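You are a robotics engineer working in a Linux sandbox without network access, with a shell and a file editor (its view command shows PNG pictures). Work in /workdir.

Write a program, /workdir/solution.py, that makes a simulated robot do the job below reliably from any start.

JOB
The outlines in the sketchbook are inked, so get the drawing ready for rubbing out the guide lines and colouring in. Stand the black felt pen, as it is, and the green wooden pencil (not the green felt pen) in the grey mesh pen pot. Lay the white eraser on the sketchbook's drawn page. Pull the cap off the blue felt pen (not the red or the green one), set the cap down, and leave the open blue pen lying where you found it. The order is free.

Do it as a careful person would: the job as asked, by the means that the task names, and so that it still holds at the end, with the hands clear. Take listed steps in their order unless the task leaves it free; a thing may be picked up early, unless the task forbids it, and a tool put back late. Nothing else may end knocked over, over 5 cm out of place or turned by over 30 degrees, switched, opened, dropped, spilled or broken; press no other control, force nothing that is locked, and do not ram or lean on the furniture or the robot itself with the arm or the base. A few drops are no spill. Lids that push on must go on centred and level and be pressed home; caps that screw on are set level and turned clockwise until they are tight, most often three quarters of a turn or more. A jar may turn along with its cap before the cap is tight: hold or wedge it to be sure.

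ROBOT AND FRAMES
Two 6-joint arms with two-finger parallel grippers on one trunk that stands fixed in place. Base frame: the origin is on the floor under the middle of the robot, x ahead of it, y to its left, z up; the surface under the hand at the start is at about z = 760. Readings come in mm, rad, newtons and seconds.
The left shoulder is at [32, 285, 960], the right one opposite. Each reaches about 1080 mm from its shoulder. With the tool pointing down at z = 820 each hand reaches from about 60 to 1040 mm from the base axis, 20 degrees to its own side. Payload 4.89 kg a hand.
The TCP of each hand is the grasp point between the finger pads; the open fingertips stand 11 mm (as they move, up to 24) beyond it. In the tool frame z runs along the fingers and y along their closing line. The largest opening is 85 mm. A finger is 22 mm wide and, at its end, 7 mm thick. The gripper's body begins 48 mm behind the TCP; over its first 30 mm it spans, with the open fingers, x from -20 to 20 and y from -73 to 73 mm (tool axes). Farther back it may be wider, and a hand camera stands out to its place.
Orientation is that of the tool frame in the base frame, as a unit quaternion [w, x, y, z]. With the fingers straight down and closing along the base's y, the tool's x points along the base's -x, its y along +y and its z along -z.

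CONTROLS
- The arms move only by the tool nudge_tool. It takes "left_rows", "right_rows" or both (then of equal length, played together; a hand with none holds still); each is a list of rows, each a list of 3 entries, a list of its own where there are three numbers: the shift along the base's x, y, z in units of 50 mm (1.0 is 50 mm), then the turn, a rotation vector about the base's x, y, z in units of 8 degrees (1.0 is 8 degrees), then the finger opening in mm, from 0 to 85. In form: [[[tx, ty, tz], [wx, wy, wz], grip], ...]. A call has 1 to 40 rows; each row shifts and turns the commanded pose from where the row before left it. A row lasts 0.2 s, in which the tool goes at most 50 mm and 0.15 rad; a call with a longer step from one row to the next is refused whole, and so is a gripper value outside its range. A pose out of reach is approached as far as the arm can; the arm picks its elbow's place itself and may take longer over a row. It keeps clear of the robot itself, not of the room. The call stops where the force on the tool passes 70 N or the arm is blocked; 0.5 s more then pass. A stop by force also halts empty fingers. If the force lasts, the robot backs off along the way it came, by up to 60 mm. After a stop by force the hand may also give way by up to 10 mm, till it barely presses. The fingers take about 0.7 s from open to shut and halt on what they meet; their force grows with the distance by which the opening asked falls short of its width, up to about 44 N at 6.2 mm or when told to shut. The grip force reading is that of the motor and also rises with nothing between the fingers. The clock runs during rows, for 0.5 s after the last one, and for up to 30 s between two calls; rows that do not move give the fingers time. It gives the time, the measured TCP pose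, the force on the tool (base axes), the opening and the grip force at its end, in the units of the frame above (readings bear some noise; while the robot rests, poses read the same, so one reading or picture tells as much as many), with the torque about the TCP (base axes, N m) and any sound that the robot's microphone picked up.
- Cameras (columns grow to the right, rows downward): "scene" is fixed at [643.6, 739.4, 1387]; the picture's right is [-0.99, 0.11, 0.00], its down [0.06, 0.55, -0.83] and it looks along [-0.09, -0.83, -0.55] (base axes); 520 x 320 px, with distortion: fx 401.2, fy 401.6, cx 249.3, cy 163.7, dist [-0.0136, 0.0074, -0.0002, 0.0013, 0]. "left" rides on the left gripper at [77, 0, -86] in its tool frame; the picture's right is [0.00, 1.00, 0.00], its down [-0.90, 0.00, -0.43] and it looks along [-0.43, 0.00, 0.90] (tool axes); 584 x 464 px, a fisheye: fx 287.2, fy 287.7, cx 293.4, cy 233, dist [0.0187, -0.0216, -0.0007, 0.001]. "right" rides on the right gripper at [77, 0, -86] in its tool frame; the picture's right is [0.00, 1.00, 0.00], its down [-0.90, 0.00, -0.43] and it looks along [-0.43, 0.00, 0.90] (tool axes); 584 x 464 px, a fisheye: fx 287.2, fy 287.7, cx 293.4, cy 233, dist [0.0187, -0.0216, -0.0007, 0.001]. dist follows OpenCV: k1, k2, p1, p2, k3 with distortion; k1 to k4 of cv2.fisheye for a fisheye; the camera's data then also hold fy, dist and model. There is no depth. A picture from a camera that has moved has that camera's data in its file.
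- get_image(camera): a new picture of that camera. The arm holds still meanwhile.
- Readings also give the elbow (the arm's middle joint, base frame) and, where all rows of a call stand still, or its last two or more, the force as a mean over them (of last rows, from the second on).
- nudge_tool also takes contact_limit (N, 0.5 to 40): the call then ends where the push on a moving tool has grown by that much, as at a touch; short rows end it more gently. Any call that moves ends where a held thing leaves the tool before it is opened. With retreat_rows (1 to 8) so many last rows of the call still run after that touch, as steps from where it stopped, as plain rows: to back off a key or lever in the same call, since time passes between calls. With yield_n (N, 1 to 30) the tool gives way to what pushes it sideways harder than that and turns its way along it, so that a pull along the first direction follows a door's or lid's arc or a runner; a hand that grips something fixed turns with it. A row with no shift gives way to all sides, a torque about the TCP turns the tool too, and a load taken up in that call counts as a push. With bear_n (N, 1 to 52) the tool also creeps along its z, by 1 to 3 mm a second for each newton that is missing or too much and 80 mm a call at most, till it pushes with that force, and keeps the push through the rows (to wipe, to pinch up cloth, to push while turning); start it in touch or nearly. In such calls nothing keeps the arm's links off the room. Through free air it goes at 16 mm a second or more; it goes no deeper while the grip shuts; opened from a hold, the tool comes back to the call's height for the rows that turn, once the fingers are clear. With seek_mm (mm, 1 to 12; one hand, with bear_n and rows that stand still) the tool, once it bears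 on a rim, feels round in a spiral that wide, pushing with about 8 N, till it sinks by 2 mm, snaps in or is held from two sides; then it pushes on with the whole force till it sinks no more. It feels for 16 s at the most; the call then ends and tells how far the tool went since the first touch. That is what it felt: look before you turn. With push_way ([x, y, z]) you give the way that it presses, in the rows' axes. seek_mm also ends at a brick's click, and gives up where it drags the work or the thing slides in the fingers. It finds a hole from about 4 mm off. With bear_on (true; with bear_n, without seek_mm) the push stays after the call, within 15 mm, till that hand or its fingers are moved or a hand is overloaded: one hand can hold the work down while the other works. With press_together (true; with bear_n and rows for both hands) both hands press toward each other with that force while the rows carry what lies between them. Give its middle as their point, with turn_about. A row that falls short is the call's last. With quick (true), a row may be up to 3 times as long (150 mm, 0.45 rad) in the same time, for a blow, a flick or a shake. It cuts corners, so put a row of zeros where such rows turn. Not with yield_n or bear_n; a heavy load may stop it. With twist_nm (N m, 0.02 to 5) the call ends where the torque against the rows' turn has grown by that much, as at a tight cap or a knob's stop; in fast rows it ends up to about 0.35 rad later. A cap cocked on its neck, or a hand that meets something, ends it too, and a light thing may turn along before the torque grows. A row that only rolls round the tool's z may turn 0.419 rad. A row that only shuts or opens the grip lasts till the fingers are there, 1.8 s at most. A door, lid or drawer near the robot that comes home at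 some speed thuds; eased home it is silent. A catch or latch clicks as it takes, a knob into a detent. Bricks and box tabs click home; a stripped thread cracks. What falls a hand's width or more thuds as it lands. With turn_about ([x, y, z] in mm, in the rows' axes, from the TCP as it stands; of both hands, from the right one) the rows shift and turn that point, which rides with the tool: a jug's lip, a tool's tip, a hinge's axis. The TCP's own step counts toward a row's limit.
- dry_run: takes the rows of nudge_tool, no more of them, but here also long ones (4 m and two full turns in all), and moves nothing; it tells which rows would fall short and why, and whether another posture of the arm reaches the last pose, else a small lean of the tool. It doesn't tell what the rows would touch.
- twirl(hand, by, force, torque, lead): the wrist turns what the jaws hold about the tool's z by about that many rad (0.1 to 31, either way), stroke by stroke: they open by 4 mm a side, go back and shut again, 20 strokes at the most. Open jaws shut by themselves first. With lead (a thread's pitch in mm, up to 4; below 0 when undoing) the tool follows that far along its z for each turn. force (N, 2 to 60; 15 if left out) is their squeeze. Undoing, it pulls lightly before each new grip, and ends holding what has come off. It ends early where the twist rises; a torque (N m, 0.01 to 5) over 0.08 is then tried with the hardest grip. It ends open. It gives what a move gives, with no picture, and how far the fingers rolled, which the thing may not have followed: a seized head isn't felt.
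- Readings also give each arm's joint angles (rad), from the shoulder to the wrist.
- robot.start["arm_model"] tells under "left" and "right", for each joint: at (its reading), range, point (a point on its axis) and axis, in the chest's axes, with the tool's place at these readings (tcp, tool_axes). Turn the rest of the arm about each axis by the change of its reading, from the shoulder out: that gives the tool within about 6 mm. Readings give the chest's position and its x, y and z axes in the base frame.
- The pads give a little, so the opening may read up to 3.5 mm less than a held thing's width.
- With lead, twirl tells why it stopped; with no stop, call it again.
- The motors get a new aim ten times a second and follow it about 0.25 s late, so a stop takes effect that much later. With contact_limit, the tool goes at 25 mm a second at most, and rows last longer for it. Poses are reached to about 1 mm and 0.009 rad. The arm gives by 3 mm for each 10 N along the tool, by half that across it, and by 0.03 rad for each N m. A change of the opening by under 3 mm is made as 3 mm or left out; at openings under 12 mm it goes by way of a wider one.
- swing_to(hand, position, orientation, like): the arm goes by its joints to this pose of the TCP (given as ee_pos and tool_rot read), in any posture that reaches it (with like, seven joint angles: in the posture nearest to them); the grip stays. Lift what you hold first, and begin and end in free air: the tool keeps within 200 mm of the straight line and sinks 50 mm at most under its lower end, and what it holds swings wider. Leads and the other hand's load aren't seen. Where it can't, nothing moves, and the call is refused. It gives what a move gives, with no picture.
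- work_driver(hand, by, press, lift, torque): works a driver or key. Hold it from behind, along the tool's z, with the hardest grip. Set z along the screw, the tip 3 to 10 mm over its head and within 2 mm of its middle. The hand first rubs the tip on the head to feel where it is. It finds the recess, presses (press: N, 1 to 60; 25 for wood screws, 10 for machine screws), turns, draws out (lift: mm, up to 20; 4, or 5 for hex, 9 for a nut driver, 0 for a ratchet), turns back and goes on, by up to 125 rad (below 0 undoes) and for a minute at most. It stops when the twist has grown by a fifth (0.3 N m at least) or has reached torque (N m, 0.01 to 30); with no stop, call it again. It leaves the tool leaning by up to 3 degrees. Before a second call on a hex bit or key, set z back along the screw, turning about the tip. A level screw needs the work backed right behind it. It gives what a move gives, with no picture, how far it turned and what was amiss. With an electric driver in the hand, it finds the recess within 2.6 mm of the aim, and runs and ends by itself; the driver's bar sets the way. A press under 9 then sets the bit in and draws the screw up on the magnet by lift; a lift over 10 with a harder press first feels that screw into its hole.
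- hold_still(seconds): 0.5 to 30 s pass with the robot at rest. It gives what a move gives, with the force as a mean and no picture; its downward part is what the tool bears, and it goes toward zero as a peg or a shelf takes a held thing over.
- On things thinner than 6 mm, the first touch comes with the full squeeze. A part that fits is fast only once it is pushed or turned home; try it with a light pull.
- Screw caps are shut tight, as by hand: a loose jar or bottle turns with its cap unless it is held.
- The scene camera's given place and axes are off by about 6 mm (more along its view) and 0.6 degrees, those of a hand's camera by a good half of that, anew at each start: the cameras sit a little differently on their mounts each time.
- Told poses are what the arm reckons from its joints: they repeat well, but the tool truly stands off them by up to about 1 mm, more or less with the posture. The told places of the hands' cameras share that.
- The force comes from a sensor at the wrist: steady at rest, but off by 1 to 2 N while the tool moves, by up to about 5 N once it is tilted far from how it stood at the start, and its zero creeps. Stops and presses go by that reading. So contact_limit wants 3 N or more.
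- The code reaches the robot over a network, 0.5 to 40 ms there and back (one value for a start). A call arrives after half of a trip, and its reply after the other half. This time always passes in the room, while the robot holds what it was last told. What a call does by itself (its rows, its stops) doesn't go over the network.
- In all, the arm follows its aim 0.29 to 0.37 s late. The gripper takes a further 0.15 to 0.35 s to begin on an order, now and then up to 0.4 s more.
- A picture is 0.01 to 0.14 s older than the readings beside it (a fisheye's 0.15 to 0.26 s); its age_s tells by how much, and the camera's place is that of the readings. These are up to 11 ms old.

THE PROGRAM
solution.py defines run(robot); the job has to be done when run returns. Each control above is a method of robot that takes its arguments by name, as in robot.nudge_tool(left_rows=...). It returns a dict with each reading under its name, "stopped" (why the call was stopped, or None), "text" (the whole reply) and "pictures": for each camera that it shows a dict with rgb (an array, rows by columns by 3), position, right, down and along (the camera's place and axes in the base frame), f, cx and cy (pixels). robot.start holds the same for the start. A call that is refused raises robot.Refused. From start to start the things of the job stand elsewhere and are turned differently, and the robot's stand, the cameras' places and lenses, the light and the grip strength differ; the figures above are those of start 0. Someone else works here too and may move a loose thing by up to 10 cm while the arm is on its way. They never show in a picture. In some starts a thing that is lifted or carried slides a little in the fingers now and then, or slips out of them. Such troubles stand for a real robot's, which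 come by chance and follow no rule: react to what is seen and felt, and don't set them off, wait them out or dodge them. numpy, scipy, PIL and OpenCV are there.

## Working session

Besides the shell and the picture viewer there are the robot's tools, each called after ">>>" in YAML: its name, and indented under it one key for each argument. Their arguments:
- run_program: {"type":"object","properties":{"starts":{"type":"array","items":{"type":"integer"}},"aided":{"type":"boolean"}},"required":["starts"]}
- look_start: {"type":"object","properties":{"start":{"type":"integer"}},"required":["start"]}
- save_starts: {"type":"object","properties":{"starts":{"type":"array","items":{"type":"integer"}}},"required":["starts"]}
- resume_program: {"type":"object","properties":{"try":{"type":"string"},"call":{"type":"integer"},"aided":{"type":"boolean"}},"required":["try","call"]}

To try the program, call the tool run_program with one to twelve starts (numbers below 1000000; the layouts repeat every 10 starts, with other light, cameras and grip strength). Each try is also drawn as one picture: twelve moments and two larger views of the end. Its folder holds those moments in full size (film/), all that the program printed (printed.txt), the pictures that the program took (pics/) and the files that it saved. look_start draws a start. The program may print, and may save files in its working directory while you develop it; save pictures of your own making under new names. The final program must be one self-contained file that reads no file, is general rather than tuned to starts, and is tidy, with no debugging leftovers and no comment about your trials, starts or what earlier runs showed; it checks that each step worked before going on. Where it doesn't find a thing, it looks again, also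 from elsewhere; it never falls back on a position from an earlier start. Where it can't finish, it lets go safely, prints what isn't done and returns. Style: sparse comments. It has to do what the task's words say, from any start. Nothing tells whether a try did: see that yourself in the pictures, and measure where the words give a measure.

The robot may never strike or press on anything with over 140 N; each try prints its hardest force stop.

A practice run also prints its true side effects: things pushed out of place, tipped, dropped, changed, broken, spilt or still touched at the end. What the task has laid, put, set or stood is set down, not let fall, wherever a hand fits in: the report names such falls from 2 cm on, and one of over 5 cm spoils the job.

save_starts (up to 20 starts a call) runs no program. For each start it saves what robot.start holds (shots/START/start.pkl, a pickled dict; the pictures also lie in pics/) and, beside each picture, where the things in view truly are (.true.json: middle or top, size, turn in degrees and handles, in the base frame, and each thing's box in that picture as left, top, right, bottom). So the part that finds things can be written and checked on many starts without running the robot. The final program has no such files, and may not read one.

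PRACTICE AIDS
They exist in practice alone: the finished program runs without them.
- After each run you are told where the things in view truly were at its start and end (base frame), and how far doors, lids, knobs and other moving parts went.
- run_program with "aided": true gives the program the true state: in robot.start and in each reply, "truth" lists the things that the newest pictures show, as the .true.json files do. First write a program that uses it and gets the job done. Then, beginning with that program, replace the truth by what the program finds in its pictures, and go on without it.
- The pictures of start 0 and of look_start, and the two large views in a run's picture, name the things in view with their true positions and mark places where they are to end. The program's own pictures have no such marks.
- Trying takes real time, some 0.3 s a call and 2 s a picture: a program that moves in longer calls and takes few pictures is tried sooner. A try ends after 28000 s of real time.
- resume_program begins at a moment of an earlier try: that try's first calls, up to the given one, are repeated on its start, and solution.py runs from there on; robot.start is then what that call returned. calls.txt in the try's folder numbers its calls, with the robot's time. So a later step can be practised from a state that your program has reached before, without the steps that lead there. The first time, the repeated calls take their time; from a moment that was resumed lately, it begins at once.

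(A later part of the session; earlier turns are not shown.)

>>> run_program:
  starts: [40,41,42,43,44,45,46,47,48,49]
  aided: true

```text
start 40: the program ran to its end; ended at 326 s after 137 calls; force stops 0; side effects: none; picture: runs/009_start40/film.png
truly, at the start (base frame, mm): felt pen middle [868.0, -109.0, 781.0], turned -137.0 degrees; pen pot top [625.0, 204.0, 764.0], turned 10.0 degrees; drawing pencil middle [555.0, -400.0, 764.0], turned -90.0 degrees; eraser middle [546.0, 220.0, 766.0], turned -78.0 degrees; sketchbook middle [924.0, -126.0, 770.0], turned -111.0 degrees; felt pen middle [621.0, -49.0, 765.0], turned 0.0 degrees; pen pot middle [625.0, 204.0, 809.0], turned 10.0 degrees; paint jar lid middle [838.0, -302.0, 799.0], turned -73.0 degrees; paint jar lid middle [871.0, -320.0, 799.0], turned -113.0 degrees; red paint jar middle [838.0, -302.0, 781.0], turned -73.0 degrees; pen cap middle [781.0, -232.0, 765.0], turned -43.0 degrees; mobile phone middle [830.0, -467.0, 765.0], turned -127.0 degrees; violet paint jar middle [871.0, -320.0, 781.0], turned -113.0 degrees; water spray trigger middle [740.0, -700.0, 940.0], turned to -0.0 degrees (shut 0.0, open 20.0); paint jar lid middle [907.0, -336.0, 766.0], turned -70.0 degrees; white paint jar middle [935.0, -354.0, 781.0], turned 178.0 degrees
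truly, at the end (base frame, mm): felt pen middle [632.0, 209.0, 825.0], turned 80.0 degrees; pen pot top [625.0, 204.0, 764.0], turned 10.0 degrees; drawing pencil middle [627.0, 224.0, 837.0], turned 81.0 degrees; eraser middle [922.0, -121.0, 782.0], turned -51.0 degrees; sketchbook middle [924.0, -126.0, 770.0], turned -111.0 degrees; felt pen middle [622.0, -49.0, 765.0], turned 178.0 degrees; pen pot middle [625.0, 204.0, 809.0], turned 10.0 degrees; water spray trigger middle [740.0, -700.0, 940.0], turned to -0.0 degrees (shut 0.0, open 20.0); water spray middle [735.0, -730.0, 872.0], turned -100.0 degrees; mobile phone middle [830.0, -467.0, 765.0], turned -127.0 degrees
truly, parts that move: water spray trigger turns from 0 (shut) to 20 (open) degrees: -0 at the start, -0 to -0 on the way, -0 at the end; lamp head turns from 0 (shut) to 75 (open) degrees: -0 at the start, -0 to -0 on the way, -0 at the end; painted page turns from 0 (shut) to 181 (open) degrees: -0 at the start, -0 to -0 on the way, -0 at the end; second page turns from 0 (shut) to 181 (open) degrees: -0 at the start, -0 to -0 on the way, -0 at the end; third page turns from 0 (shut) to 181 (open) degrees: -0 at the start, -0 to -0 on the way, -0 at the end
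fault ('black pen', 'hand_over', 0.3)
standing the black pen in the pot: the black pen slipped out of the left hand
Done.

start 41: the program ran to its end; ended at 307 s after 131 calls; force stops 0; side effects: none; picture: runs/009_start41/film.png
truly, at the start (base frame, mm): felt pen middle [868.0, -109.0, 781.0], turned -137.0 degrees; pen pot top [664.0, 430.0, 764.0], turned 151.0 degrees; drawing pencil middle [555.0, -400.0, 764.0], turned -90.0 degrees; eraser middle [610.0, 284.0, 766.0], turned -133.0 degrees; sketchbook middle [924.0, -126.0, 770.0], turned -111.0 degrees; felt pen middle [621.0, -48.0, 765.0], turned 0.0 degrees; pen pot middle [664.0, 430.0, 809.0], turned 151.0 degrees; pen cap middle [621.0, 19.0, 765.0], turned 0.0 degrees; paint palette middle [863.0, 122.0, 764.0], turned -90.0 degrees; pen cap middle [781.0, -232.0, 765.0], turned -43.0 degrees; paint jar lid middle [838.0, -302.0, 799.0], turned -73.0 degrees; ruler middle [880.0, 545.0, 761.0], turned -2.0 degrees; pen cap middle [977.0, 332.0, 765.0], turned 172.0 degrees; red paint jar middle [838.0, -302.0, 781.0], turned -73.0 degrees
truly, at the end (base frame, mm): felt pen middle [684.0, 430.0, 831.0], turned -40.0 degrees; pen pot top [664.0, 430.0, 764.0], turned 151.0 degrees; drawing pencil middle [683.0, 437.0, 844.0], turned 72.0 degrees; eraser middle [923.0, -117.0, 782.0], turned -172.0 degrees; sketchbook middle [924.0, -126.0, 770.0], turned -111.0 degrees; felt pen middle [613.0, -48.0, 765.0], turned -2.0 degrees; pen pot middle [664.0, 430.0, 809.0], turned 151.0 degrees; water spray trigger middle [740.0, -700.0, 940.0], turned to -0.0 degrees (shut 0.0, open 20.0); water spray middle [735.0, -730.0, 872.0], turned -100.0 degrees; mobile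 phone middle [830.0, -467.0, 765.0], turned -127.0 degrees
truly, parts that move: lamp head turns from 0 (shut) to 75 (open) degrees: -0 at the start, -0 to -0 on the way, -0 at the end; painted page turns from 0 (shut) to 181 (open) degrees: -0 at the start, -0 to -0 on the way, -0 at the end; second page turns from 0 (shut) to 181 (open) degrees: -0 at the start, -0 to -0 on the way, -0 at the end; third page turns from 0 (shut) to 181 (open) degrees: -0 at the start, -0 to -0 on the way, -0 at the end; water spray trigger turns from 0 (shut) to 20 (open) degrees: -0 at the start, -0 to -0 on the way, -0 at the end
fault ('black pen', 'hand_over', 0.8)
standing the black pen in the pot: the black pen slipped out of the right hand
Done.

start 42: the program ran to its end; ended at 382 s after 153 calls; force stops 0; side effects: none; picture: runs/009_start42/film.png
truly, at the start (base frame, mm): felt pen middle [918.0, -59.0, 781.0], turned -137.0 degrees; pen pot top [652.0, 204.0, 764.0], turned -172.0 degrees; drawing pencil middle [605.0, -350.0, 764.0], turned -90.0 degrees; eraser middle [745.0, 145.0, 766.0], turned 175.0 degrees; sketchbook middle [974.0, -76.0, 770.0], turned -111.0 degrees; felt pen middle [671.0, 2.0, 765.0], turned 0.0 degrees; pen pot middle [652.0, 204.0, 809.0], turned -172.0 degrees; pen cap middle [671.0, 69.0, 765.0], turned 0.0 degrees; paint palette middle [913.0, 172.0, 764.0], turned -90.0 degrees; pen cap middle [831.0, -182.0, 765.0], turned -43.0 degrees; paint jar lid middle [888.0, -252.0, 799.0], turned -73.0 degrees; red paint jar middle [888.0, -252.0, 781.0], turned -73.0 degrees; water spray trigger middle [790.0, -650.0, 940.0], turned to -0.0 degrees (shut 0.0, open 20.0)
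truly, at the end (base frame, mm): felt pen middle [659.0, 207.0, 825.0], turned -42.0 degrees; pen pot top [652.0, 204.0, 764.0], turned -172.0 degrees; drawing pencil middle [670.0, 198.0, 837.0], turned -47.0 degrees; eraser middle [976.0, -66.0, 782.0], turned 109.0 degrees; sketchbook middle [974.0, -76.0, 770.0], turned -111.0 degrees; felt pen middle [675.0, 2.0, 764.0], turned 179.0 degrees; water spray trigger middle [790.0, -650.0, 940.0], turned to -0.0 degrees (shut 0.0, open 20.0); pen pot middle [652.0, 204.0, 809.0], turned -172.0 degrees; water spray middle [785.0, -680.0, 872.0], turned -100.0 degrees
truly, parts that move: water spray trigger turns from 0 (shut) to 20 (open) degrees: -0 at the start, -0 to -0 on the way, -0 at the end; painted page turns from 0 (shut) to 181 (open) degrees: -0 at the start, -0 to -0 on the way, -0 at the end; second page turns from 0 (shut) to 181 (open) degrees: -0 at the start, -0 to -0 on the way, -0 at the end; third page turns from 0 (shut) to 181 (open) degrees: -0 at the start, -0 to -0 on the way, -0 at the end
fault ('black pen', 'insert', 0.4)
standing the black pen in the pot: the black pen slipped out of the right hand
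Done.

start 43: the program ran to its end; ended at 0 s after 0 calls; force stops 0; side effects: none; picture: runs/009_start43/film.png
truly, at the start (base frame, mm): felt pen middle [918.0, -59.0, 781.0], turned -137.0 degrees; pen pot top [848.0, 423.0, 764.0], turned -161.0 degrees; drawing pencil middle [605.0, -350.0, 764.0], turned -90.0 degrees; eraser middle [799.0, -72.0, 766.0], turned -95.0 degrees; sketchbook middle [974.0, -76.0, 770.0], turned -111.0 degrees; felt pen middle [671.0, 1.0, 765.0], turned 0.0 degrees; pen cap middle [671.0, 69.0, 765.0], turned 0.0 degrees; water spray trigger middle [790.0, -650.0, 940.0], turned to -0.0 degrees (shut 0.0, open 20.0); paint jar lid middle [888.0, -252.0, 799.0], turned -73.0 degrees; mobile phone middle [880.0, -417.0, 765.0], turned -127.0 degrees; pen cap middle [831.0, -182.0, 765.0], turned -43.0 degrees; red paint jar middle [888.0, -252.0, 781.0], turned -73.0 degrees; paint jar lid middle [921.0, -270.0, 799.0], turned -113.0 degrees; violet paint jar middle [921.0, -270.0, 781.0], turned -113.0 degrees; water spray middle [785.0, -680.0, 872.0], turned -100.0 degrees; paint jar lid middle [957.0, -286.0, 766.0], turned -70.0 degrees
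truly, at the end (base frame, mm): felt pen middle [918.0, -59.0, 781.0], turned -137.0 degrees; pen pot top [848.0, 423.0, 764.0], turned -161.0 degrees; drawing pencil middle [605.0, -350.0, 764.0], turned -90.0 degrees; eraser middle [799.0, -72.0, 766.0], turned -95.0 degrees; sketchbook middle [974.0, -76.0, 770.0], turned -111.0 degrees; felt pen middle [671.0, 1.0, 765.0], turned 0.0 degrees; pen cap middle [671.0, 69.0, 765.0], turned 0.0 degrees; water spray trigger middle [790.0, -650.0, 940.0], turned to -0.0 degrees (shut 0.0, open 20.0); paint jar lid middle [888.0, -252.0, 799.0], turned -73.0 degrees; mobile phone middle [880.0, -417.0, 765.0], turned -127.0 degrees; pen cap middle [831.0, -182.0, 765.0], turned -43.0 degrees; red paint jar middle [888.0, -252.0, 781.0], turned -73.0 degrees; paint jar lid middle [921.0, -270.0, 799.0], turned -113.0 degrees; violet paint jar middle [921.0, -270.0, 781.0], turned -113.0 degrees; water spray middle [785.0, -680.0, 872.0], turned -100.0 degrees; paint jar lid middle [957.0, -286.0, 766.0], turned -70.0 degrees
truly, parts that move: water spray trigger turns from 0 (shut) to 20 (open) degrees: -0 at the start, -0 to -0 on the way, -0 at the end
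looking round: 
uncapping the blue pen: generator raised StopIteration
uncapping the blue pen: generator raised StopIteration
uncapping the blue pen: generator raised StopIteration
uncapping the blue pen: generator raised StopIteration
uncapping the blue pen: generator raised StopIteration
standing the black pen in the pot: generator raised StopIteration
standing the black pen in the pot: generator raised StopIteration
standing the black pen in the pot: generator raised StopIteration
standing the black pen in the pot: generator raised StopIteration
standing the black pen in the pot: generator raised StopIteration
laying the eraser on the page: generator raised StopIteration
laying the eraser on the page: generator raised StopIteration
laying the eraser on the page: generator raised StopIteration
laying the eraser on the page: generator raised StopIteration
laying the eraser on the page: generator raised StopIteration
standing the pencil in the pot: generator raised StopIteration
standing the pencil in the pot: generator raised StopIteration
standing the pencil in the pot: generator raised StopIteration
standing the pencil in the pot: generator raised StopIteration
standing the pencil in the pot: generator raised StopIteration
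clearing the hands: 
clearing the hands: 
Not done: uncapping the blue pen, standing the black pen in the pot, laying the eraser on the page, standing the pencil in the pot

start 44: the program ran to its end; ended at 334 s after 140 calls; force stops 0; side effects: none; picture: runs/009_start44/film.png
truly, at the start (base frame, mm): felt pen middle [918.0, -9.0, 781.0], turned -137.0 degrees; pen pot top [619.0, 275.0, 764.0], turned -84.0 degrees; drawing pencil middle [605.0, -300.0, 764.0], turned -90.0 degrees; eraser middle [763.0, 264.0, 766.0], turned -81.0 degrees; sketchbook middle [974.0, -26.0, 770.0], turned -111.0 degrees; felt pen middle [671.0, 51.0, 765.0], turned 0.0 degrees; pen pot middle [619.0, 275.0, 809.0], turned -84.0 degrees; pen cap middle [671.0, 119.0, 765.0], turned 0.0 degrees; paint palette middle [913.0, 222.0, 764.0], turned -90.0 degrees; paint jar lid middle [888.0, -202.0, 799.0], turned -73.0 degrees; water spray trigger middle [790.0, -600.0, 940.0], turned to -0.0 degrees (shut 0.0, open 20.0); pen cap middle [831.0, -132.0, 765.0], turned -43.0 degrees; red paint jar middle [888.0, -202.0, 781.0], turned -73.0 degrees; paint jar lid middle [921.0, -220.0, 799.0], turned -113.0 degrees; mobile phone middle [880.0, -367.0, 765.0], turned -127.0 degrees
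truly, at the end (base frame, mm): felt pen middle [634.0, 286.0, 830.0], turned 19.0 degrees; pen pot top [619.0, 275.0, 764.0], turned -84.0 degrees; drawing pencil middle [619.0, 291.0, 836.0], turned 4.0 degrees; eraser middle [978.0, -15.0, 782.0], turned -31.0 degrees; sketchbook middle [974.0, -26.0, 770.0], turned -111.0 degrees; felt pen middle [675.0, 51.0, 764.0], turned 178.0 degrees; pen pot middle [619.0, 275.0, 809.0], turned -84.0 degrees; water spray trigger middle [790.0, -600.0, 940.0], turned to -0.0 degrees (shut 0.0, open 20.0); water spray middle [785.0, -630.0, 872.0], turned -100.0 degrees
truly, parts that move: water spray trigger turns from 0 (shut) to 20 (open) degrees: -0 at the start, -0 to -0 on the way, -0 at the end; painted page turns from 0 (shut) to 181 (open) degrees: -0 at the start, -0 to -0 on the way, -0 at the end; second page turns from 0 (shut) to 181 (open) degrees: -0 at the start, -0 to -0 on the way, -0 at the end; third page turns from 0 (shut) to 181 (open) degrees: -0 at the start, -0 to -0 on the way, -0 at the end
fault ('pencil', 'hand_over', 0.5)
standing the pencil in the pot: the pencil slipped out of the right hand
Done.

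start 45: the program ran to its end; ended at 444 s after 192 calls; force stops 0; side effects: none; picture: runs/009_start45/film.png
truly, at the start (base frame, mm): felt pen middle [918.0, -9.0, 781.0], turned -137.0 degrees; pen pot top [818.0, 474.0, 764.0], turned 62.0 degrees; drawing pencil middle [605.0, -300.0, 764.0], turned -90.0 degrees; eraser middle [671.0, 195.0, 766.0], turned 37.0 degrees; sketchbook middle [974.0, -26.0, 770.0], turned -111.0 degrees; felt pen middle [671.0, 51.0, 765.0], turned 0.0 degrees; pen cap middle [671.0, 119.0, 765.0], turned 0.0 degrees; paint jar lid middle [888.0, -202.0, 799.0], turned -73.0 degrees; paint jar lid middle [921.0, -220.0, 799.0], turned -113.0 degrees; red paint jar middle [888.0, -202.0, 781.0], turned -73.0 degrees; mobile phone middle [880.0, -367.0, 765.0], turned -127.0 degrees; pen cap middle [831.0, -132.0, 765.0], turned -43.0 degrees; water spray trigger middle [790.0, -600.0, 940.0], turned to -0.0 degrees (shut 0.0, open 20.0); violet paint jar middle [921.0, -220.0, 781.0], turned -113.0 degrees; pen pot middle [818.0, 474.0, 809.0], turned 62.0 degrees; paint palette middle [913.0, 222.0, 764.0], turned -90.0 degrees
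truly, at the end (base frame, mm): felt pen middle [838.0, 473.0, 831.0], turned 35.0 degrees; pen pot top [818.0, 474.0, 764.0], turned 62.0 degrees; drawing pencil middle [838.0, 490.0, 841.0], turned -151.0 degrees; eraser middle [976.0, -18.0, 782.0], turned 29.0 degrees; sketchbook middle [974.0, -26.0, 770.0], turned -111.0 degrees; felt pen middle [675.0, 51.0, 764.0], turned 179.0 degrees; water spray trigger middle [790.0, -600.0, 940.0], turned to -0.0 degrees (shut 0.0, open 20.0); water spray middle [785.0, -630.0, 872.0], turned -100.0 degrees; pen pot middle [818.0, 474.0, 809.0], turned 62.0 degrees
truly, parts that move: water spray trigger turns from 0 (shut) to 20 (open) degrees: -0 at the start, -0 to -0 on the way, -0 at the end; painted page turns from 0 (shut) to 181 (open) degrees: -0 at the start, -0 to -0 on the way, -0 at the end; second page turns from 0 (shut) to 181 (open) degrees: -0 at the start, -0 to -0 on the way, -0 at the end; third page turns from 0 (shut) to 181 (open) degrees: -0 at the start, -0 to -0 on the way, -0 at the end; lamp head turns from 0 (shut) to 75 (open) degrees: -0 at the start, -0 to -0 on the way, -0 at the end
fault ('pencil', 'insert', 0.4)
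laying the eraser on the page: the eraser is no longer where it was
standing the pencil in the pot: the pencil slipped out of the left hand
Done.

start 46: the program ran to its end; ended at 373 s after 172 calls; force stops 0; side effects: pencil was dropped, not set down; picture: runs/009_start46/film.png
truly, at the start (base frame, mm): felt pen middle [868.0, -59.0, 781.0], turned -137.0 degrees; pen pot top [617.0, 471.0, 764.0], turned -17.0 degrees; drawing pencil middle [555.0, -350.0, 764.0], turned -90.0 degrees; eraser middle [561.0, 215.0, 766.0], turned 163.0 degrees; sketchbook middle [924.0, -76.0, 770.0], turned -111.0 degrees; felt pen middle [621.0, 1.0, 765.0], turned 0.0 degrees; paint jar lid middle [838.0, -252.0, 799.0], turned -73.0 degrees; pen pot middle [617.0, 471.0, 809.0], turned -17.0 degrees; pen cap middle [781.0, -182.0, 765.0], turned -43.0 degrees; paint jar lid middle [871.0, -270.0, 799.0], turned -113.0 degrees; red paint jar middle [838.0, -252.0, 781.0], turned -73.0 degrees; violet paint jar middle [871.0, -270.0, 781.0], turned -113.0 degrees; paint jar lid middle [907.0, -286.0, 766.0], turned -70.0 degrees; mobile phone middle [830.0, -417.0, 765.0], turned -127.0 degrees; white paint jar middle [935.0, -304.0, 781.0], turned 178.0 degrees; lamp head middle [1024.0, -352.0, 1002.0], turned to -0.0 degrees (shut 0.0, open 75.0)
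truly, at the end (base frame, mm): felt pen middle [622.0, 480.0, 826.0], turned -34.0 degrees; pen pot top [617.0, 471.0, 764.0], turned -17.0 degrees; drawing pencil middle [665.0, 464.0, 764.0], turned 147.0 degrees; eraser middle [929.0, -75.0, 782.0], turned -171.0 degrees; sketchbook middle [924.0, -76.0, 770.0], turned -111.0 degrees; felt pen middle [620.0, 1.0, 764.0], turned -1.0 degrees; pen pot middle [617.0, 471.0, 809.0], turned -17.0 degrees; water spray trigger middle [740.0, -650.0, 940.0], turned to -0.0 degrees (shut 0.0, open 20.0); water spray middle [735.0, -680.0, 872.0], turned -100.0 degrees; mobile phone middle [830.0, -417.0, 765.0], turned -127.0 degrees
truly, parts that move: lamp head turns from 0 (shut) to 75 (open) degrees: -0 at the start, -0 to -0 on the way, -0 at the end; water spray trigger turns from 0 (shut) to 20 (open) degrees: -0 at the start, -0 to -0 on the way, -0 at the end; painted page turns from 0 (shut) to 181 (open) degrees: -0 at the start, -0 to -0 on the way, -0 at the end; second page turns from 0 (shut) to 181 (open) degrees: -0 at the start, -0 to -0 on the way, -0 at the end; third page turns from 0 (shut) to 181 (open) degrees: -0 at the start, -0 to -0 on the way, -0 at the end
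fault ('pencil', 'insert', 0.85)
standing the pencil in the pot: the pencil slipped out of the left hand
standing the pencil in the pot: there is no place from which to look at the pencil
standing the pencil in the pot: there is no place from which to look at the pencil
standing the pencil in the pot: there is no place from which to look at the pencil
standing the pencil in the pot: there is no place from which to look at the pencil
standing the pencil in the pot: there is no place from which to look at the pencil
standing the pencil in the pot: there is no place from which to look at the pencil
standing the pencil in the pot: there is no place from which to look at the pencil
standing the pencil in the pot: there is no place from which to look at the pencil
standing the pencil in the pot: there is no place from which to look at the pencil
Not done: standing the pencil in the pot

start 47: the program ran to its end; ended at 321 s after 131 calls; force stops 0; side effects: none; picture: runs/009_start47/film.png
truly, at the start (base frame, mm): felt pen middle [968.0, -9.0, 781.0], turned -137.0 degrees; pen pot top [730.0, 505.0, 764.0], turned 140.0 degrees; drawing pencil middle [655.0, -300.0, 764.0], turned -90.0 degrees; eraser middle [780.0, -40.0, 766.0], turned 71.0 degrees; sketchbook middle [1024.0, -26.0, 770.0], turned -111.0 degrees; felt pen middle [721.0, 51.0, 765.0], turned 0.0 degrees; pen cap middle [721.0, 119.0, 765.0], turned 0.0 degrees; pen pot middle [730.0, 505.0, 809.0], turned 140.0 degrees; paint palette middle [963.0, 222.0, 764.0], turned -90.0 degrees; pen cap middle [881.0, -132.0, 765.0], turned -43.0 degrees; paint jar lid middle [938.0, -202.0, 799.0], turned -73.0 degrees; red paint jar middle [938.0, -202.0, 781.0], turned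 -73.0 degrees; paint jar lid middle [971.0, -220.0, 799.0], turned -113.0 degrees; mobile phone middle [930.0, -367.0, 765.0], turned -127.0 degrees; violet paint jar middle [971.0, -220.0, 781.0], turned -113.0 degrees; paint jar lid middle [1067.0, 131.0, 799.0], turned -82.0 degrees
truly, at the end (base frame, mm): felt pen middle [738.0, 506.0, 825.0], turned 22.0 degrees; pen pot top [730.0, 505.0, 764.0], turned 140.0 degrees; drawing pencil middle [743.0, 520.0, 837.0], turned 123.0 degrees; eraser middle [985.0, -24.0, 782.0], turned 29.0 degrees; sketchbook middle [1024.0, -26.0, 770.0], turned -111.0 degrees; felt pen middle [715.0, 52.0, 764.0], turned -2.0 degrees; pen pot middle [730.0, 505.0, 809.0], turned 140.0 degrees; water spray trigger middle [840.0, -600.0, 940.0], turned to -0.0 degrees (shut 0.0, open 20.0); water spray middle [835.0, -630.0, 872.0], turned -100.0 degrees
truly, parts that move: water spray trigger turns from 0 (shut) to 20 (open) degrees: -0 at the start, -0 to -0 on the way, -0 at the end; painted page turns from 0 (shut) to 181 (open) degrees: -0 at the start, -0 to -0 on the way, -0 at the end; second page turns from 0 (shut) to 181 (open) degrees: -0 at the start, -0 to -0 on the way, -0 at the end; third page turns from 0 (shut) to 181 (open) degrees: -0 at the start, -0 to -0 on the way, -0 at the end; phone volume key slides from 0 (shut) to 1 (open) mm: -0 at the start, -0 to -0 on the way, -0 at the end
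fault ('cap', 'put_aside', 0.6)
uncapping the blue pen: the cap slipped out of the left hand
Done.

start 48: the program ran to its end; ended at 310 s after 137 calls; force stops 0; side effects: none; picture: runs/009_start48/film.png
truly, at the start (base frame, mm): felt pen middle [918.0, -59.0, 781.0], turned -137.0 degrees; pen pot top [661.0, 543.0, 764.0], turned -11.0 degrees; drawing pencil middle [605.0, -350.0, 764.0], turned -90.0 degrees; eraser middle [596.0, 99.0, 766.0], turned -39.0 degrees; sketchbook middle [974.0, -76.0, 770.0], turned -111.0 degrees; felt pen middle [671.0, 1.0, 765.0], turned 0.0 degrees; paint jar lid middle [888.0, -252.0, 799.0], turned -73.0 degrees; pen cap middle [831.0, -182.0, 765.0], turned -43.0 degrees; red paint jar middle [888.0, -252.0, 781.0], turned -73.0 degrees; pen cap middle [671.0, 69.0, 765.0], turned 0.0 degrees; paint jar lid middle [921.0, -270.0, 799.0], turned -113.0 degrees; violet paint jar middle [921.0, -270.0, 781.0], turned -113.0 degrees; mobile phone middle [880.0, -417.0, 765.0], turned -127.0 degrees; paint jar lid middle [957.0, -286.0, 766.0], turned -70.0 degrees; pen pot middle [661.0, 543.0, 809.0], turned -11.0 degrees; white paint jar middle [985.0, -304.0, 781.0], turned 178.0 degrees
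truly, at the end (base frame, mm): felt pen middle [683.0, 550.0, 833.0], turned 11.0 degrees; pen pot top [661.0, 543.0, 764.0], turned -11.0 degrees; drawing pencil middle [667.0, 559.0, 836.0], turned -168.0 degrees; eraser middle [972.0, -73.0, 782.0], turned -92.0 degrees; sketchbook middle [974.0, -76.0, 770.0], turned -111.0 degrees; felt pen middle [676.0, 2.0, 764.0], turned 179.0 degrees; pen pot middle [661.0, 543.0, 809.0], turned -11.0 degrees; water spray trigger middle [790.0, -650.0, 940.0], turned to -0.0 degrees (shut 0.0, open 20.0); water spray middle [785.0, -680.0, 872.0], turned -100.0 degrees
truly, parts that move: water spray trigger turns from 0 (shut) to 20 (open) degrees: -0 at the start, -0 to -0 on the way, -0 at the end; lamp head turns from 0 (shut) to 75 (open) degrees: -0 at the start, -0 to -0 on the way, -0 at the end; painted page turns from 0 (shut) to 181 (open) degrees: -0 at the start, -0 to -0 on the way, -0 at the end; second page turns from 0 (shut) to 181 (open) degrees: -0 at the start, -0 to -0 on the way, -0 at the end; third page turns from 0 (shut) to 181 (open) degrees: -0 at the start, -0 to -0 on the way, -0 at the end
fault ('eraser', 'shift', 0.72)
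laying the eraser on the page: the eraser slipped out of the right hand
Done.

start 49: the program ran to its end; ended at 311 s after 139 calls; force stops 0; side effects: none; picture: runs/009_start49/film.png
truly, at the start (base frame, mm): felt pen middle [918.0, -109.0, 781.0], turned -137.0 degrees; pen pot top [718.0, 476.0, 764.0], turned 104.0 degrees; drawing pencil middle [605.0, -400.0, 764.0], turned -90.0 degrees; eraser middle [750.0, -139.0, 766.0], turned -26.0 degrees; sketchbook middle [974.0, -126.0, 770.0], turned -111.0 degrees; felt pen middle [671.0, -49.0, 765.0], turned 0.0 degrees; pen cap middle [671.0, 19.0, 765.0], turned 0.0 degrees; pen cap middle [831.0, -232.0, 765.0], turned -43.0 degrees; pen pot middle [718.0, 476.0, 809.0], turned 104.0 degrees; paint jar lid middle [888.0, -302.0, 799.0], turned -73.0 degrees; paint palette middle [913.0, 122.0, 764.0], turned -90.0 degrees; red paint jar middle [888.0, -302.0, 781.0], turned -73.0 degrees; paint jar lid middle [921.0, -320.0, 799.0], turned -113.0 degrees
truly, at the end (base frame, mm): felt pen middle [737.0, 476.0, 831.0], turned -1.0 degrees; pen pot top [718.0, 476.0, 764.0], turned 104.0 degrees; drawing pencil middle [742.0, 487.0, 844.0], turned 33.0 degrees; eraser middle [976.0, -114.0, 782.0], turned 9.0 degrees; sketchbook middle [974.0, -126.0, 770.0], turned -111.0 degrees; felt pen middle [677.0, -48.0, 764.0], turned 178.0 degrees; pen pot middle [718.0, 476.0, 809.0], turned 104.0 degrees; water spray trigger middle [790.0, -700.0, 940.0], turned to -0.0 degrees (shut 0.0, open 20.0)
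truly, parts that move: water spray trigger turns from 0 (shut) to 20 (open) degrees: -0 at the start, -0 to -0 on the way, -0 at the end; painted page turns from 0 (shut) to 181 (open) degrees: -0 at the start, -0 to -0 on the way, -0 at the end; second page turns from 0 (shut) to 181 (open) degrees: -0 at the start, -0 to -0 on the way, -0 at the end; third page turns from 0 (shut) to 181 (open) degrees: -0 at the start, -0 to -0 on the way, -0 at the end
fault ('black pen', 'hand_over', 0.12)
standing the black pen in the pot: the black pen slipped out of the right hand
laying the eraser on the page: the eraser is no longer where it was
Done.
```

```bash
cd /workdir; export PYTHONPATH=$PYTHONPATH:/workdir; grep -n -A12 "DROP" runs/009_start46/log.txt | cut -c1-200; for k in 42 45; do echo == $k;  grep -n -A45 "DROP" runs/009_start$k/log.txt | grep -v "held\|  pot" | cut -c1-130; done
```

```text
174:DROP ('pencil', 'insert', 0.85) [638.8,415.3,998.8] h49.1 l18.7 [622.67539789 396.64802312 945.0332396 ]
175-#99 t239 l play<grip n3 at[638.4,415.9,999.2] F[-0.1,-1.1,-0.6] w18.9/28.8  
176-#100 t241 l play<grip n3 at[638.4,415.9,999.2] F[0.0,-1.3,-0.4] w0.0/28.8  
177-PRINT standing the pencil in the pot: the pencil slipped out of the left hand
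178-#101 t244 l play<move<travel n10 at[629.8,470.2,949.6] F[0.4,-0.7,1.4] w85.3/28.8  
179-#102 VIEW 22 l look<inspect<locate<look_into_pot [629.8,470.2,949.6] h5.0 l0.0
180-     pot [614.2 468.8 760. ] a0.0 s0.80 pen pot [-2.8 -2.2]
181-     standing black pen 0.95 [[-27.0, -10.0, 4.0], [41.0, 32.0, 123.0]]
182-     standing pencil 0.27 [[27.0, -27.0, 4.0], [12.0, 24.0, 165.0]]
183-#103 t246 l play<move<travel n6 at[565.6,463.7,944.6] F[1.4,0.9,1.0] w85.3/28.8  
184-#104 VIEW 23 l look<look_into_pot<stand [565.6,463.7,944.6] h5.1 l19.7
185-     standing pencil 0.23 [[27.0, -27.0, 4.0], [-49.0, 19.0, 149.0]]
186-#105 t251 l play<move<travel n18 at[611.2,452.3,950.3] F[-0.1,-0.4,1.0] w85.3/28.8  
== 42
106:DROP ('black pen', 'insert', 0.4) [690.6,95.4,876.4] h-12.5 l-28.5 [647.20235935 105.04860511 860.30542332]
107-#60 t163 r play<grip n3 at[690.2,95.1,877.6] F[0.0,0.1,-0.2] w31.4/21.1  
108-#61 t165 r play<grip n3 at[690.2,95.1,877.6] F[0.0,-0.2,-0.1] w31.4/0.0  
109-PRINT standing the black pen in the pot: the black pen slipped out of the right hand
110-#62 t169 r play<move<park n18 at[480.6,-449.7,1040.5] F[0.1,-0.2,-0.5] w31.4/0.0  
111-#63 t172 l play<move<travel n12 at[670.0,193.3,950.3] F[-0.1,0.1,0.5] w85.1/0.0  
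112-#64 VIEW 11 l look<inspect<locate<look_into_pot [670.0,193.3,950.3] h-20.0 l-0.1
114-     standing black pen 0.32 [[37.0, -7.0, 4.0], [-26.0, -25.0, 131.0]]
115-#65 t175 l play<move<travel n6 at[608.0,217.9,944.4] F[0.5,0.6,0.7] w85.1/0.0  
116-#66 VIEW 12 l look<look_into_pot<stand [608.0,217.9,944.4] h-20.3 l19.6
117-     standing black pen 0.30 [[27.0, 18.0, 4.0], [-21.0, 45.0, 136.0]]
118-#67 t179 l play<move<travel n18 at[642.6,188.0,950.0] F[-0.1,0.2,0.0] w85.1/0.0  
119-#68 VIEW 13 l look<look_into_pot<stand [642.6,188.0,950.0] h-130.7 l0.5
120-     standing black pen 0.23 [[23.0, 15.0, 4.0], [33.0, -7.0, 145.0]]
121-#69 t184 l play<move<travel n17 at[662.1,97.1,904.5] F[0.1,0.1,0.7] w85.1/0.0  
122-#70 VIEW 14 l look<inspect<locate<stand [662.1,97.1,904.5] h-28.1 l-0.3
123-     black pen [660.5  98.2 764.5] a-12.8 s0.96 felt pen [ 0.5 -3.8]
125-#71 t186 r play<grip<take n3 at[480.5,-449.8,1040.5] F[-0.5,-0.1,0.0] w85.1/30.7  
126-#72 t190 l play<move<park n14 at[480.8,449.9,1039.3] F[0.0,-0.4,0.2] w85.1/30.7  
127-#73 t196 r play<move<travel n27 at[614.1,109.3,817.6] F[0.9,-0.4,-0.2] w85.1/30.7  
128-#74 VIEW 15 r take<stand<wrapped<attempt [614.1,109.3,817.6] h167.2 l-34.8
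129-     there black pen 0.97
130-#75 t200 r play<feel<reach_down n16 at[614.2,109.5,785.4] F[0.6,-0.9,0.5] w85.1/30.7 stopped in row 16 (right hand): the force
131-#76 t201 r play<move<reach_down n4 at[613.8,107.9,786.3] F[0.7,-0.1,-0.6] w85.1/30.7  
132-#77 t203 r play<grip<close_on n3 at[613.8,107.9,786.3] F[1.1,-0.1,-0.6] w85.1/9.2  
133-#78 t205 l play<grip<hand_over n3 at[481.0,449.8,1039.4] F[0.2,0.1,0.4] w31.4/9.2  
135-#79 t214 r play<move<travel n40 at[692.2,-117.7,826.5] F[-0.3,0.7,0.5] w31.4/9.2  
137-#80 t215 r play<move<travel n2 at[691.9,-117.3,820.2] F[-0.8,0.5,1.2] w31.4/9.2  
139-#81 t219 l play<move<travel n17 at[692.4,-23.1,838.3] F[-0.5,-0.7,2.3] w31.4/9.2  
141-#82 t222 l play<feel<hand_over n9 at[691.8,-22.1,805.7] F[-0.7,-0.8,2.2] w31.4/9.2  
143-#83 t223 l play<grip<close_on n3 at[691.6,-22.1,805.6] F[-1.4,-0.6,2.2] w9.2/9.2  
145-#84 t224 r play<grip<hand_over n3 at[692.1,-117.6,820.4] F[-0.1,0.5,1.0] w9.2/31.7  
147-#85 t226 r play<move<hand_over n7 at[691.5,-118.0,852.7] F[-0.3,0.3,0.3] w9.2/31.7  
149-#86 t230 r play<move<park n17 at[479.5,-450.7,1040.3] F[0.0,0.0,0.0] w9.2/31.7  
151-#87 t236 l play<move<travel n23 at[671.9,200.4,993.3] F[0.3,2.2,0.8] w9.2/31.7  
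== 45
223:DROP ('pencil', 'insert', 0.4) [715.7,112.9,829.7] h51.4 l-33.7 [679.74351198  67.86476711 816.41210083]
224-#130 t314 l play<grip n3 at[714.8,113.0,829.8] F[-0.6,0.7,1.0] w19.2/28.8  
225-#131 t316 l play<grip n3 at[714.8,113.0,829.8] F[-0.4,0.4,1.1] w0.0/28.8  
226-PRINT standing the pencil in the pot: the pencil slipped out of the left hand
227-#132 t319 l play<move<travel n14 at[836.9,473.7,950.2] F[-0.3,0.0,0.4] w85.2/28.8  
228-#133 VIEW 29 l look<inspect<locate<look_into_pot [836.9,473.7,950.2] h4.2 l-0.1
230-     standing black pen 0.94 [[-15.0, -2.0, 4.0], [54.0, 3.0, 129.0]]
231-     standing pencil 0.04 [[-5.0, -5.0, 4.0], [62.0, -5.0, 160.0]]
232-#134 t322 l play<move<travel n6 at[771.1,469.2,944.5] F[0.6,0.5,0.6] w85.2/28.8  
233-#135 VIEW 30 l look<look_into_pot<stand [771.1,469.2,944.5] h3.8 l19.8
234-     standing pencil 0.07 [[-22.0, 0.0, 4.0], [50.0, 16.0, 157.0]]
235-#136 t324 l play<move<travel n8 at[779.1,497.8,943.7] F[0.0,0.9,0.3] w85.2/28.8  
236-#137 VIEW 31 l look<look_into_pot<stand [779.1,497.8,943.7] h-31.0 l20.2
237-     standing pencil 0.07 [[-20.0, -17.0, 4.0], [31.0, 42.0, 155.0]]
238-#138 t328 l play<move<travel n14 at[694.4,59.4,903.2] F[-0.1,0.7,0.9] w85.2/28.8  
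239-#139 VIEW 32 l look<inspect<locate<stand [694.4,59.4,903.2] h-29.9 l-0.1
240-#140 t330 l play<move<travel n6 at[694.3,59.2,999.2] F[-0.1,0.7,0.2] w85.2/28.8  
241-#141 VIEW 33 l look<inspect<locate<stand [694.3,59.2,999.2] h-29.4 l0.2
242-#142 t333 l play<move<travel n13 at[677.1,50.9,953.4] F[-0.2,1.0,1.2] w85.2/28.8  
243-#143 VIEW 34 l look<inspect<locate<stand [677.1,50.9,953.4] h-99.5 l-0.1
244-#144 t336 r play<move<travel n9 at[659.2,-330.0,1059.7] F[-0.5,-0.5,0.4] w85.2/85.2  
245-#145 VIEW 35 r look<survey<guesses<locate [659.2,-330.0,1059.7] h0.1 l0.0
246-#146 t340 l play<move<park n17 at[479.8,450.6,1039.8] F[-0.1,-0.1,0.9] w85.2/85.2  
247-#147 t342 r play<move<travel n9 at[660.3,-110.4,1060.2] F[-0.4,-0.2,0.3] w85.2/85.2  
248-#148 VIEW 36 r look<survey<guesses<locate [660.3,-110.4,1060.2] h0.3 l-0.1
249-#149 t345 l play<move<travel n8 at[659.8,400.8,1060.0] F[-0.7,0.1,0.3] w85.2/85.2  
250-#150 VIEW 37 l look<survey<guesses<locate [659.8,400.8,1060.0] h0.1 l-0.1
251-#151 t348 r play<move<park n13 at[479.9,-449.8,1040.6] F[-0.5,0.3,0.7] w85.2/85.2  
252-#152 t350 l play<move<travel n10 at[659.7,129.8,1059.6] F[-0.1,0.5,0.2] w85.2/85.2  
253-#153 VIEW 38 l look<survey<guesses<locate [659.7,129.8,1059.6] h0.1 l0.1
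254-#154 t353 l play<move<travel n9 at[859.6,39.7,1030.1] F[0.1,1.1,0.1] w85.2/85.2  
255-#155 VIEW 39 l look<survey<guesses<locate [859.6,39.7,1030.1] h-24.9 l10.0
256-#156 t357 l play<move<travel n13 at[531.7,192.1,903.4] F[0.4,0.4,1.2] w85.2/85.2  
257-#157 VIEW 40 l look<inspect<locate<stand [531.7,192.1,903.4] h-25.7 l0.1
258-     pencil [515.8 200.  763.5] a53.2 s0.94 drawing pencil [-0.2 -1. ]
260-#158 t361 r play<grip<take n3 at[479.9,-450.0,1040.6] F[-0.6,0.5,0.4] w85.2/28.8  
261-#159 t364 l play<move<park n11 at[479.3,450.2,1039.9] F[-0.3,0.4,0.4] w85.2/28.8  
262-#160 t369 r play<move<travel n20 at[496.4,174.2,816.0] F[-0.8,1.5,0.7] w85.2/28.8  
263-#161 VIEW 41 r take<stand<wrapped<attempt [496.4,174.2,816.0] h52.7 l14.8
264-     there pencil 0.64
265-#162 t372 r play<feel<reach_down n15 at[496.6,174.2,785.5] F[-0.4,1.7,1.9] w85.2/28.8 stopped in row 15 (right hand): the forc
266-#163 t374 r play<move<reach_down n4 at[496.5,174.0,786.6] F[-1.1,1.5,0.8] w85.2/28.8  
267-#164 t376 r play<grip<close_on n3 at[496.5,174.0,786.6] F[-1.0,1.3,0.6] w85.2/7.9  
268-#165 t378 l play<grip<hand_over n3 at[479.4,450.1,1039.8] F[-0.2,0.5,0.3] w28.8/7.9  
```

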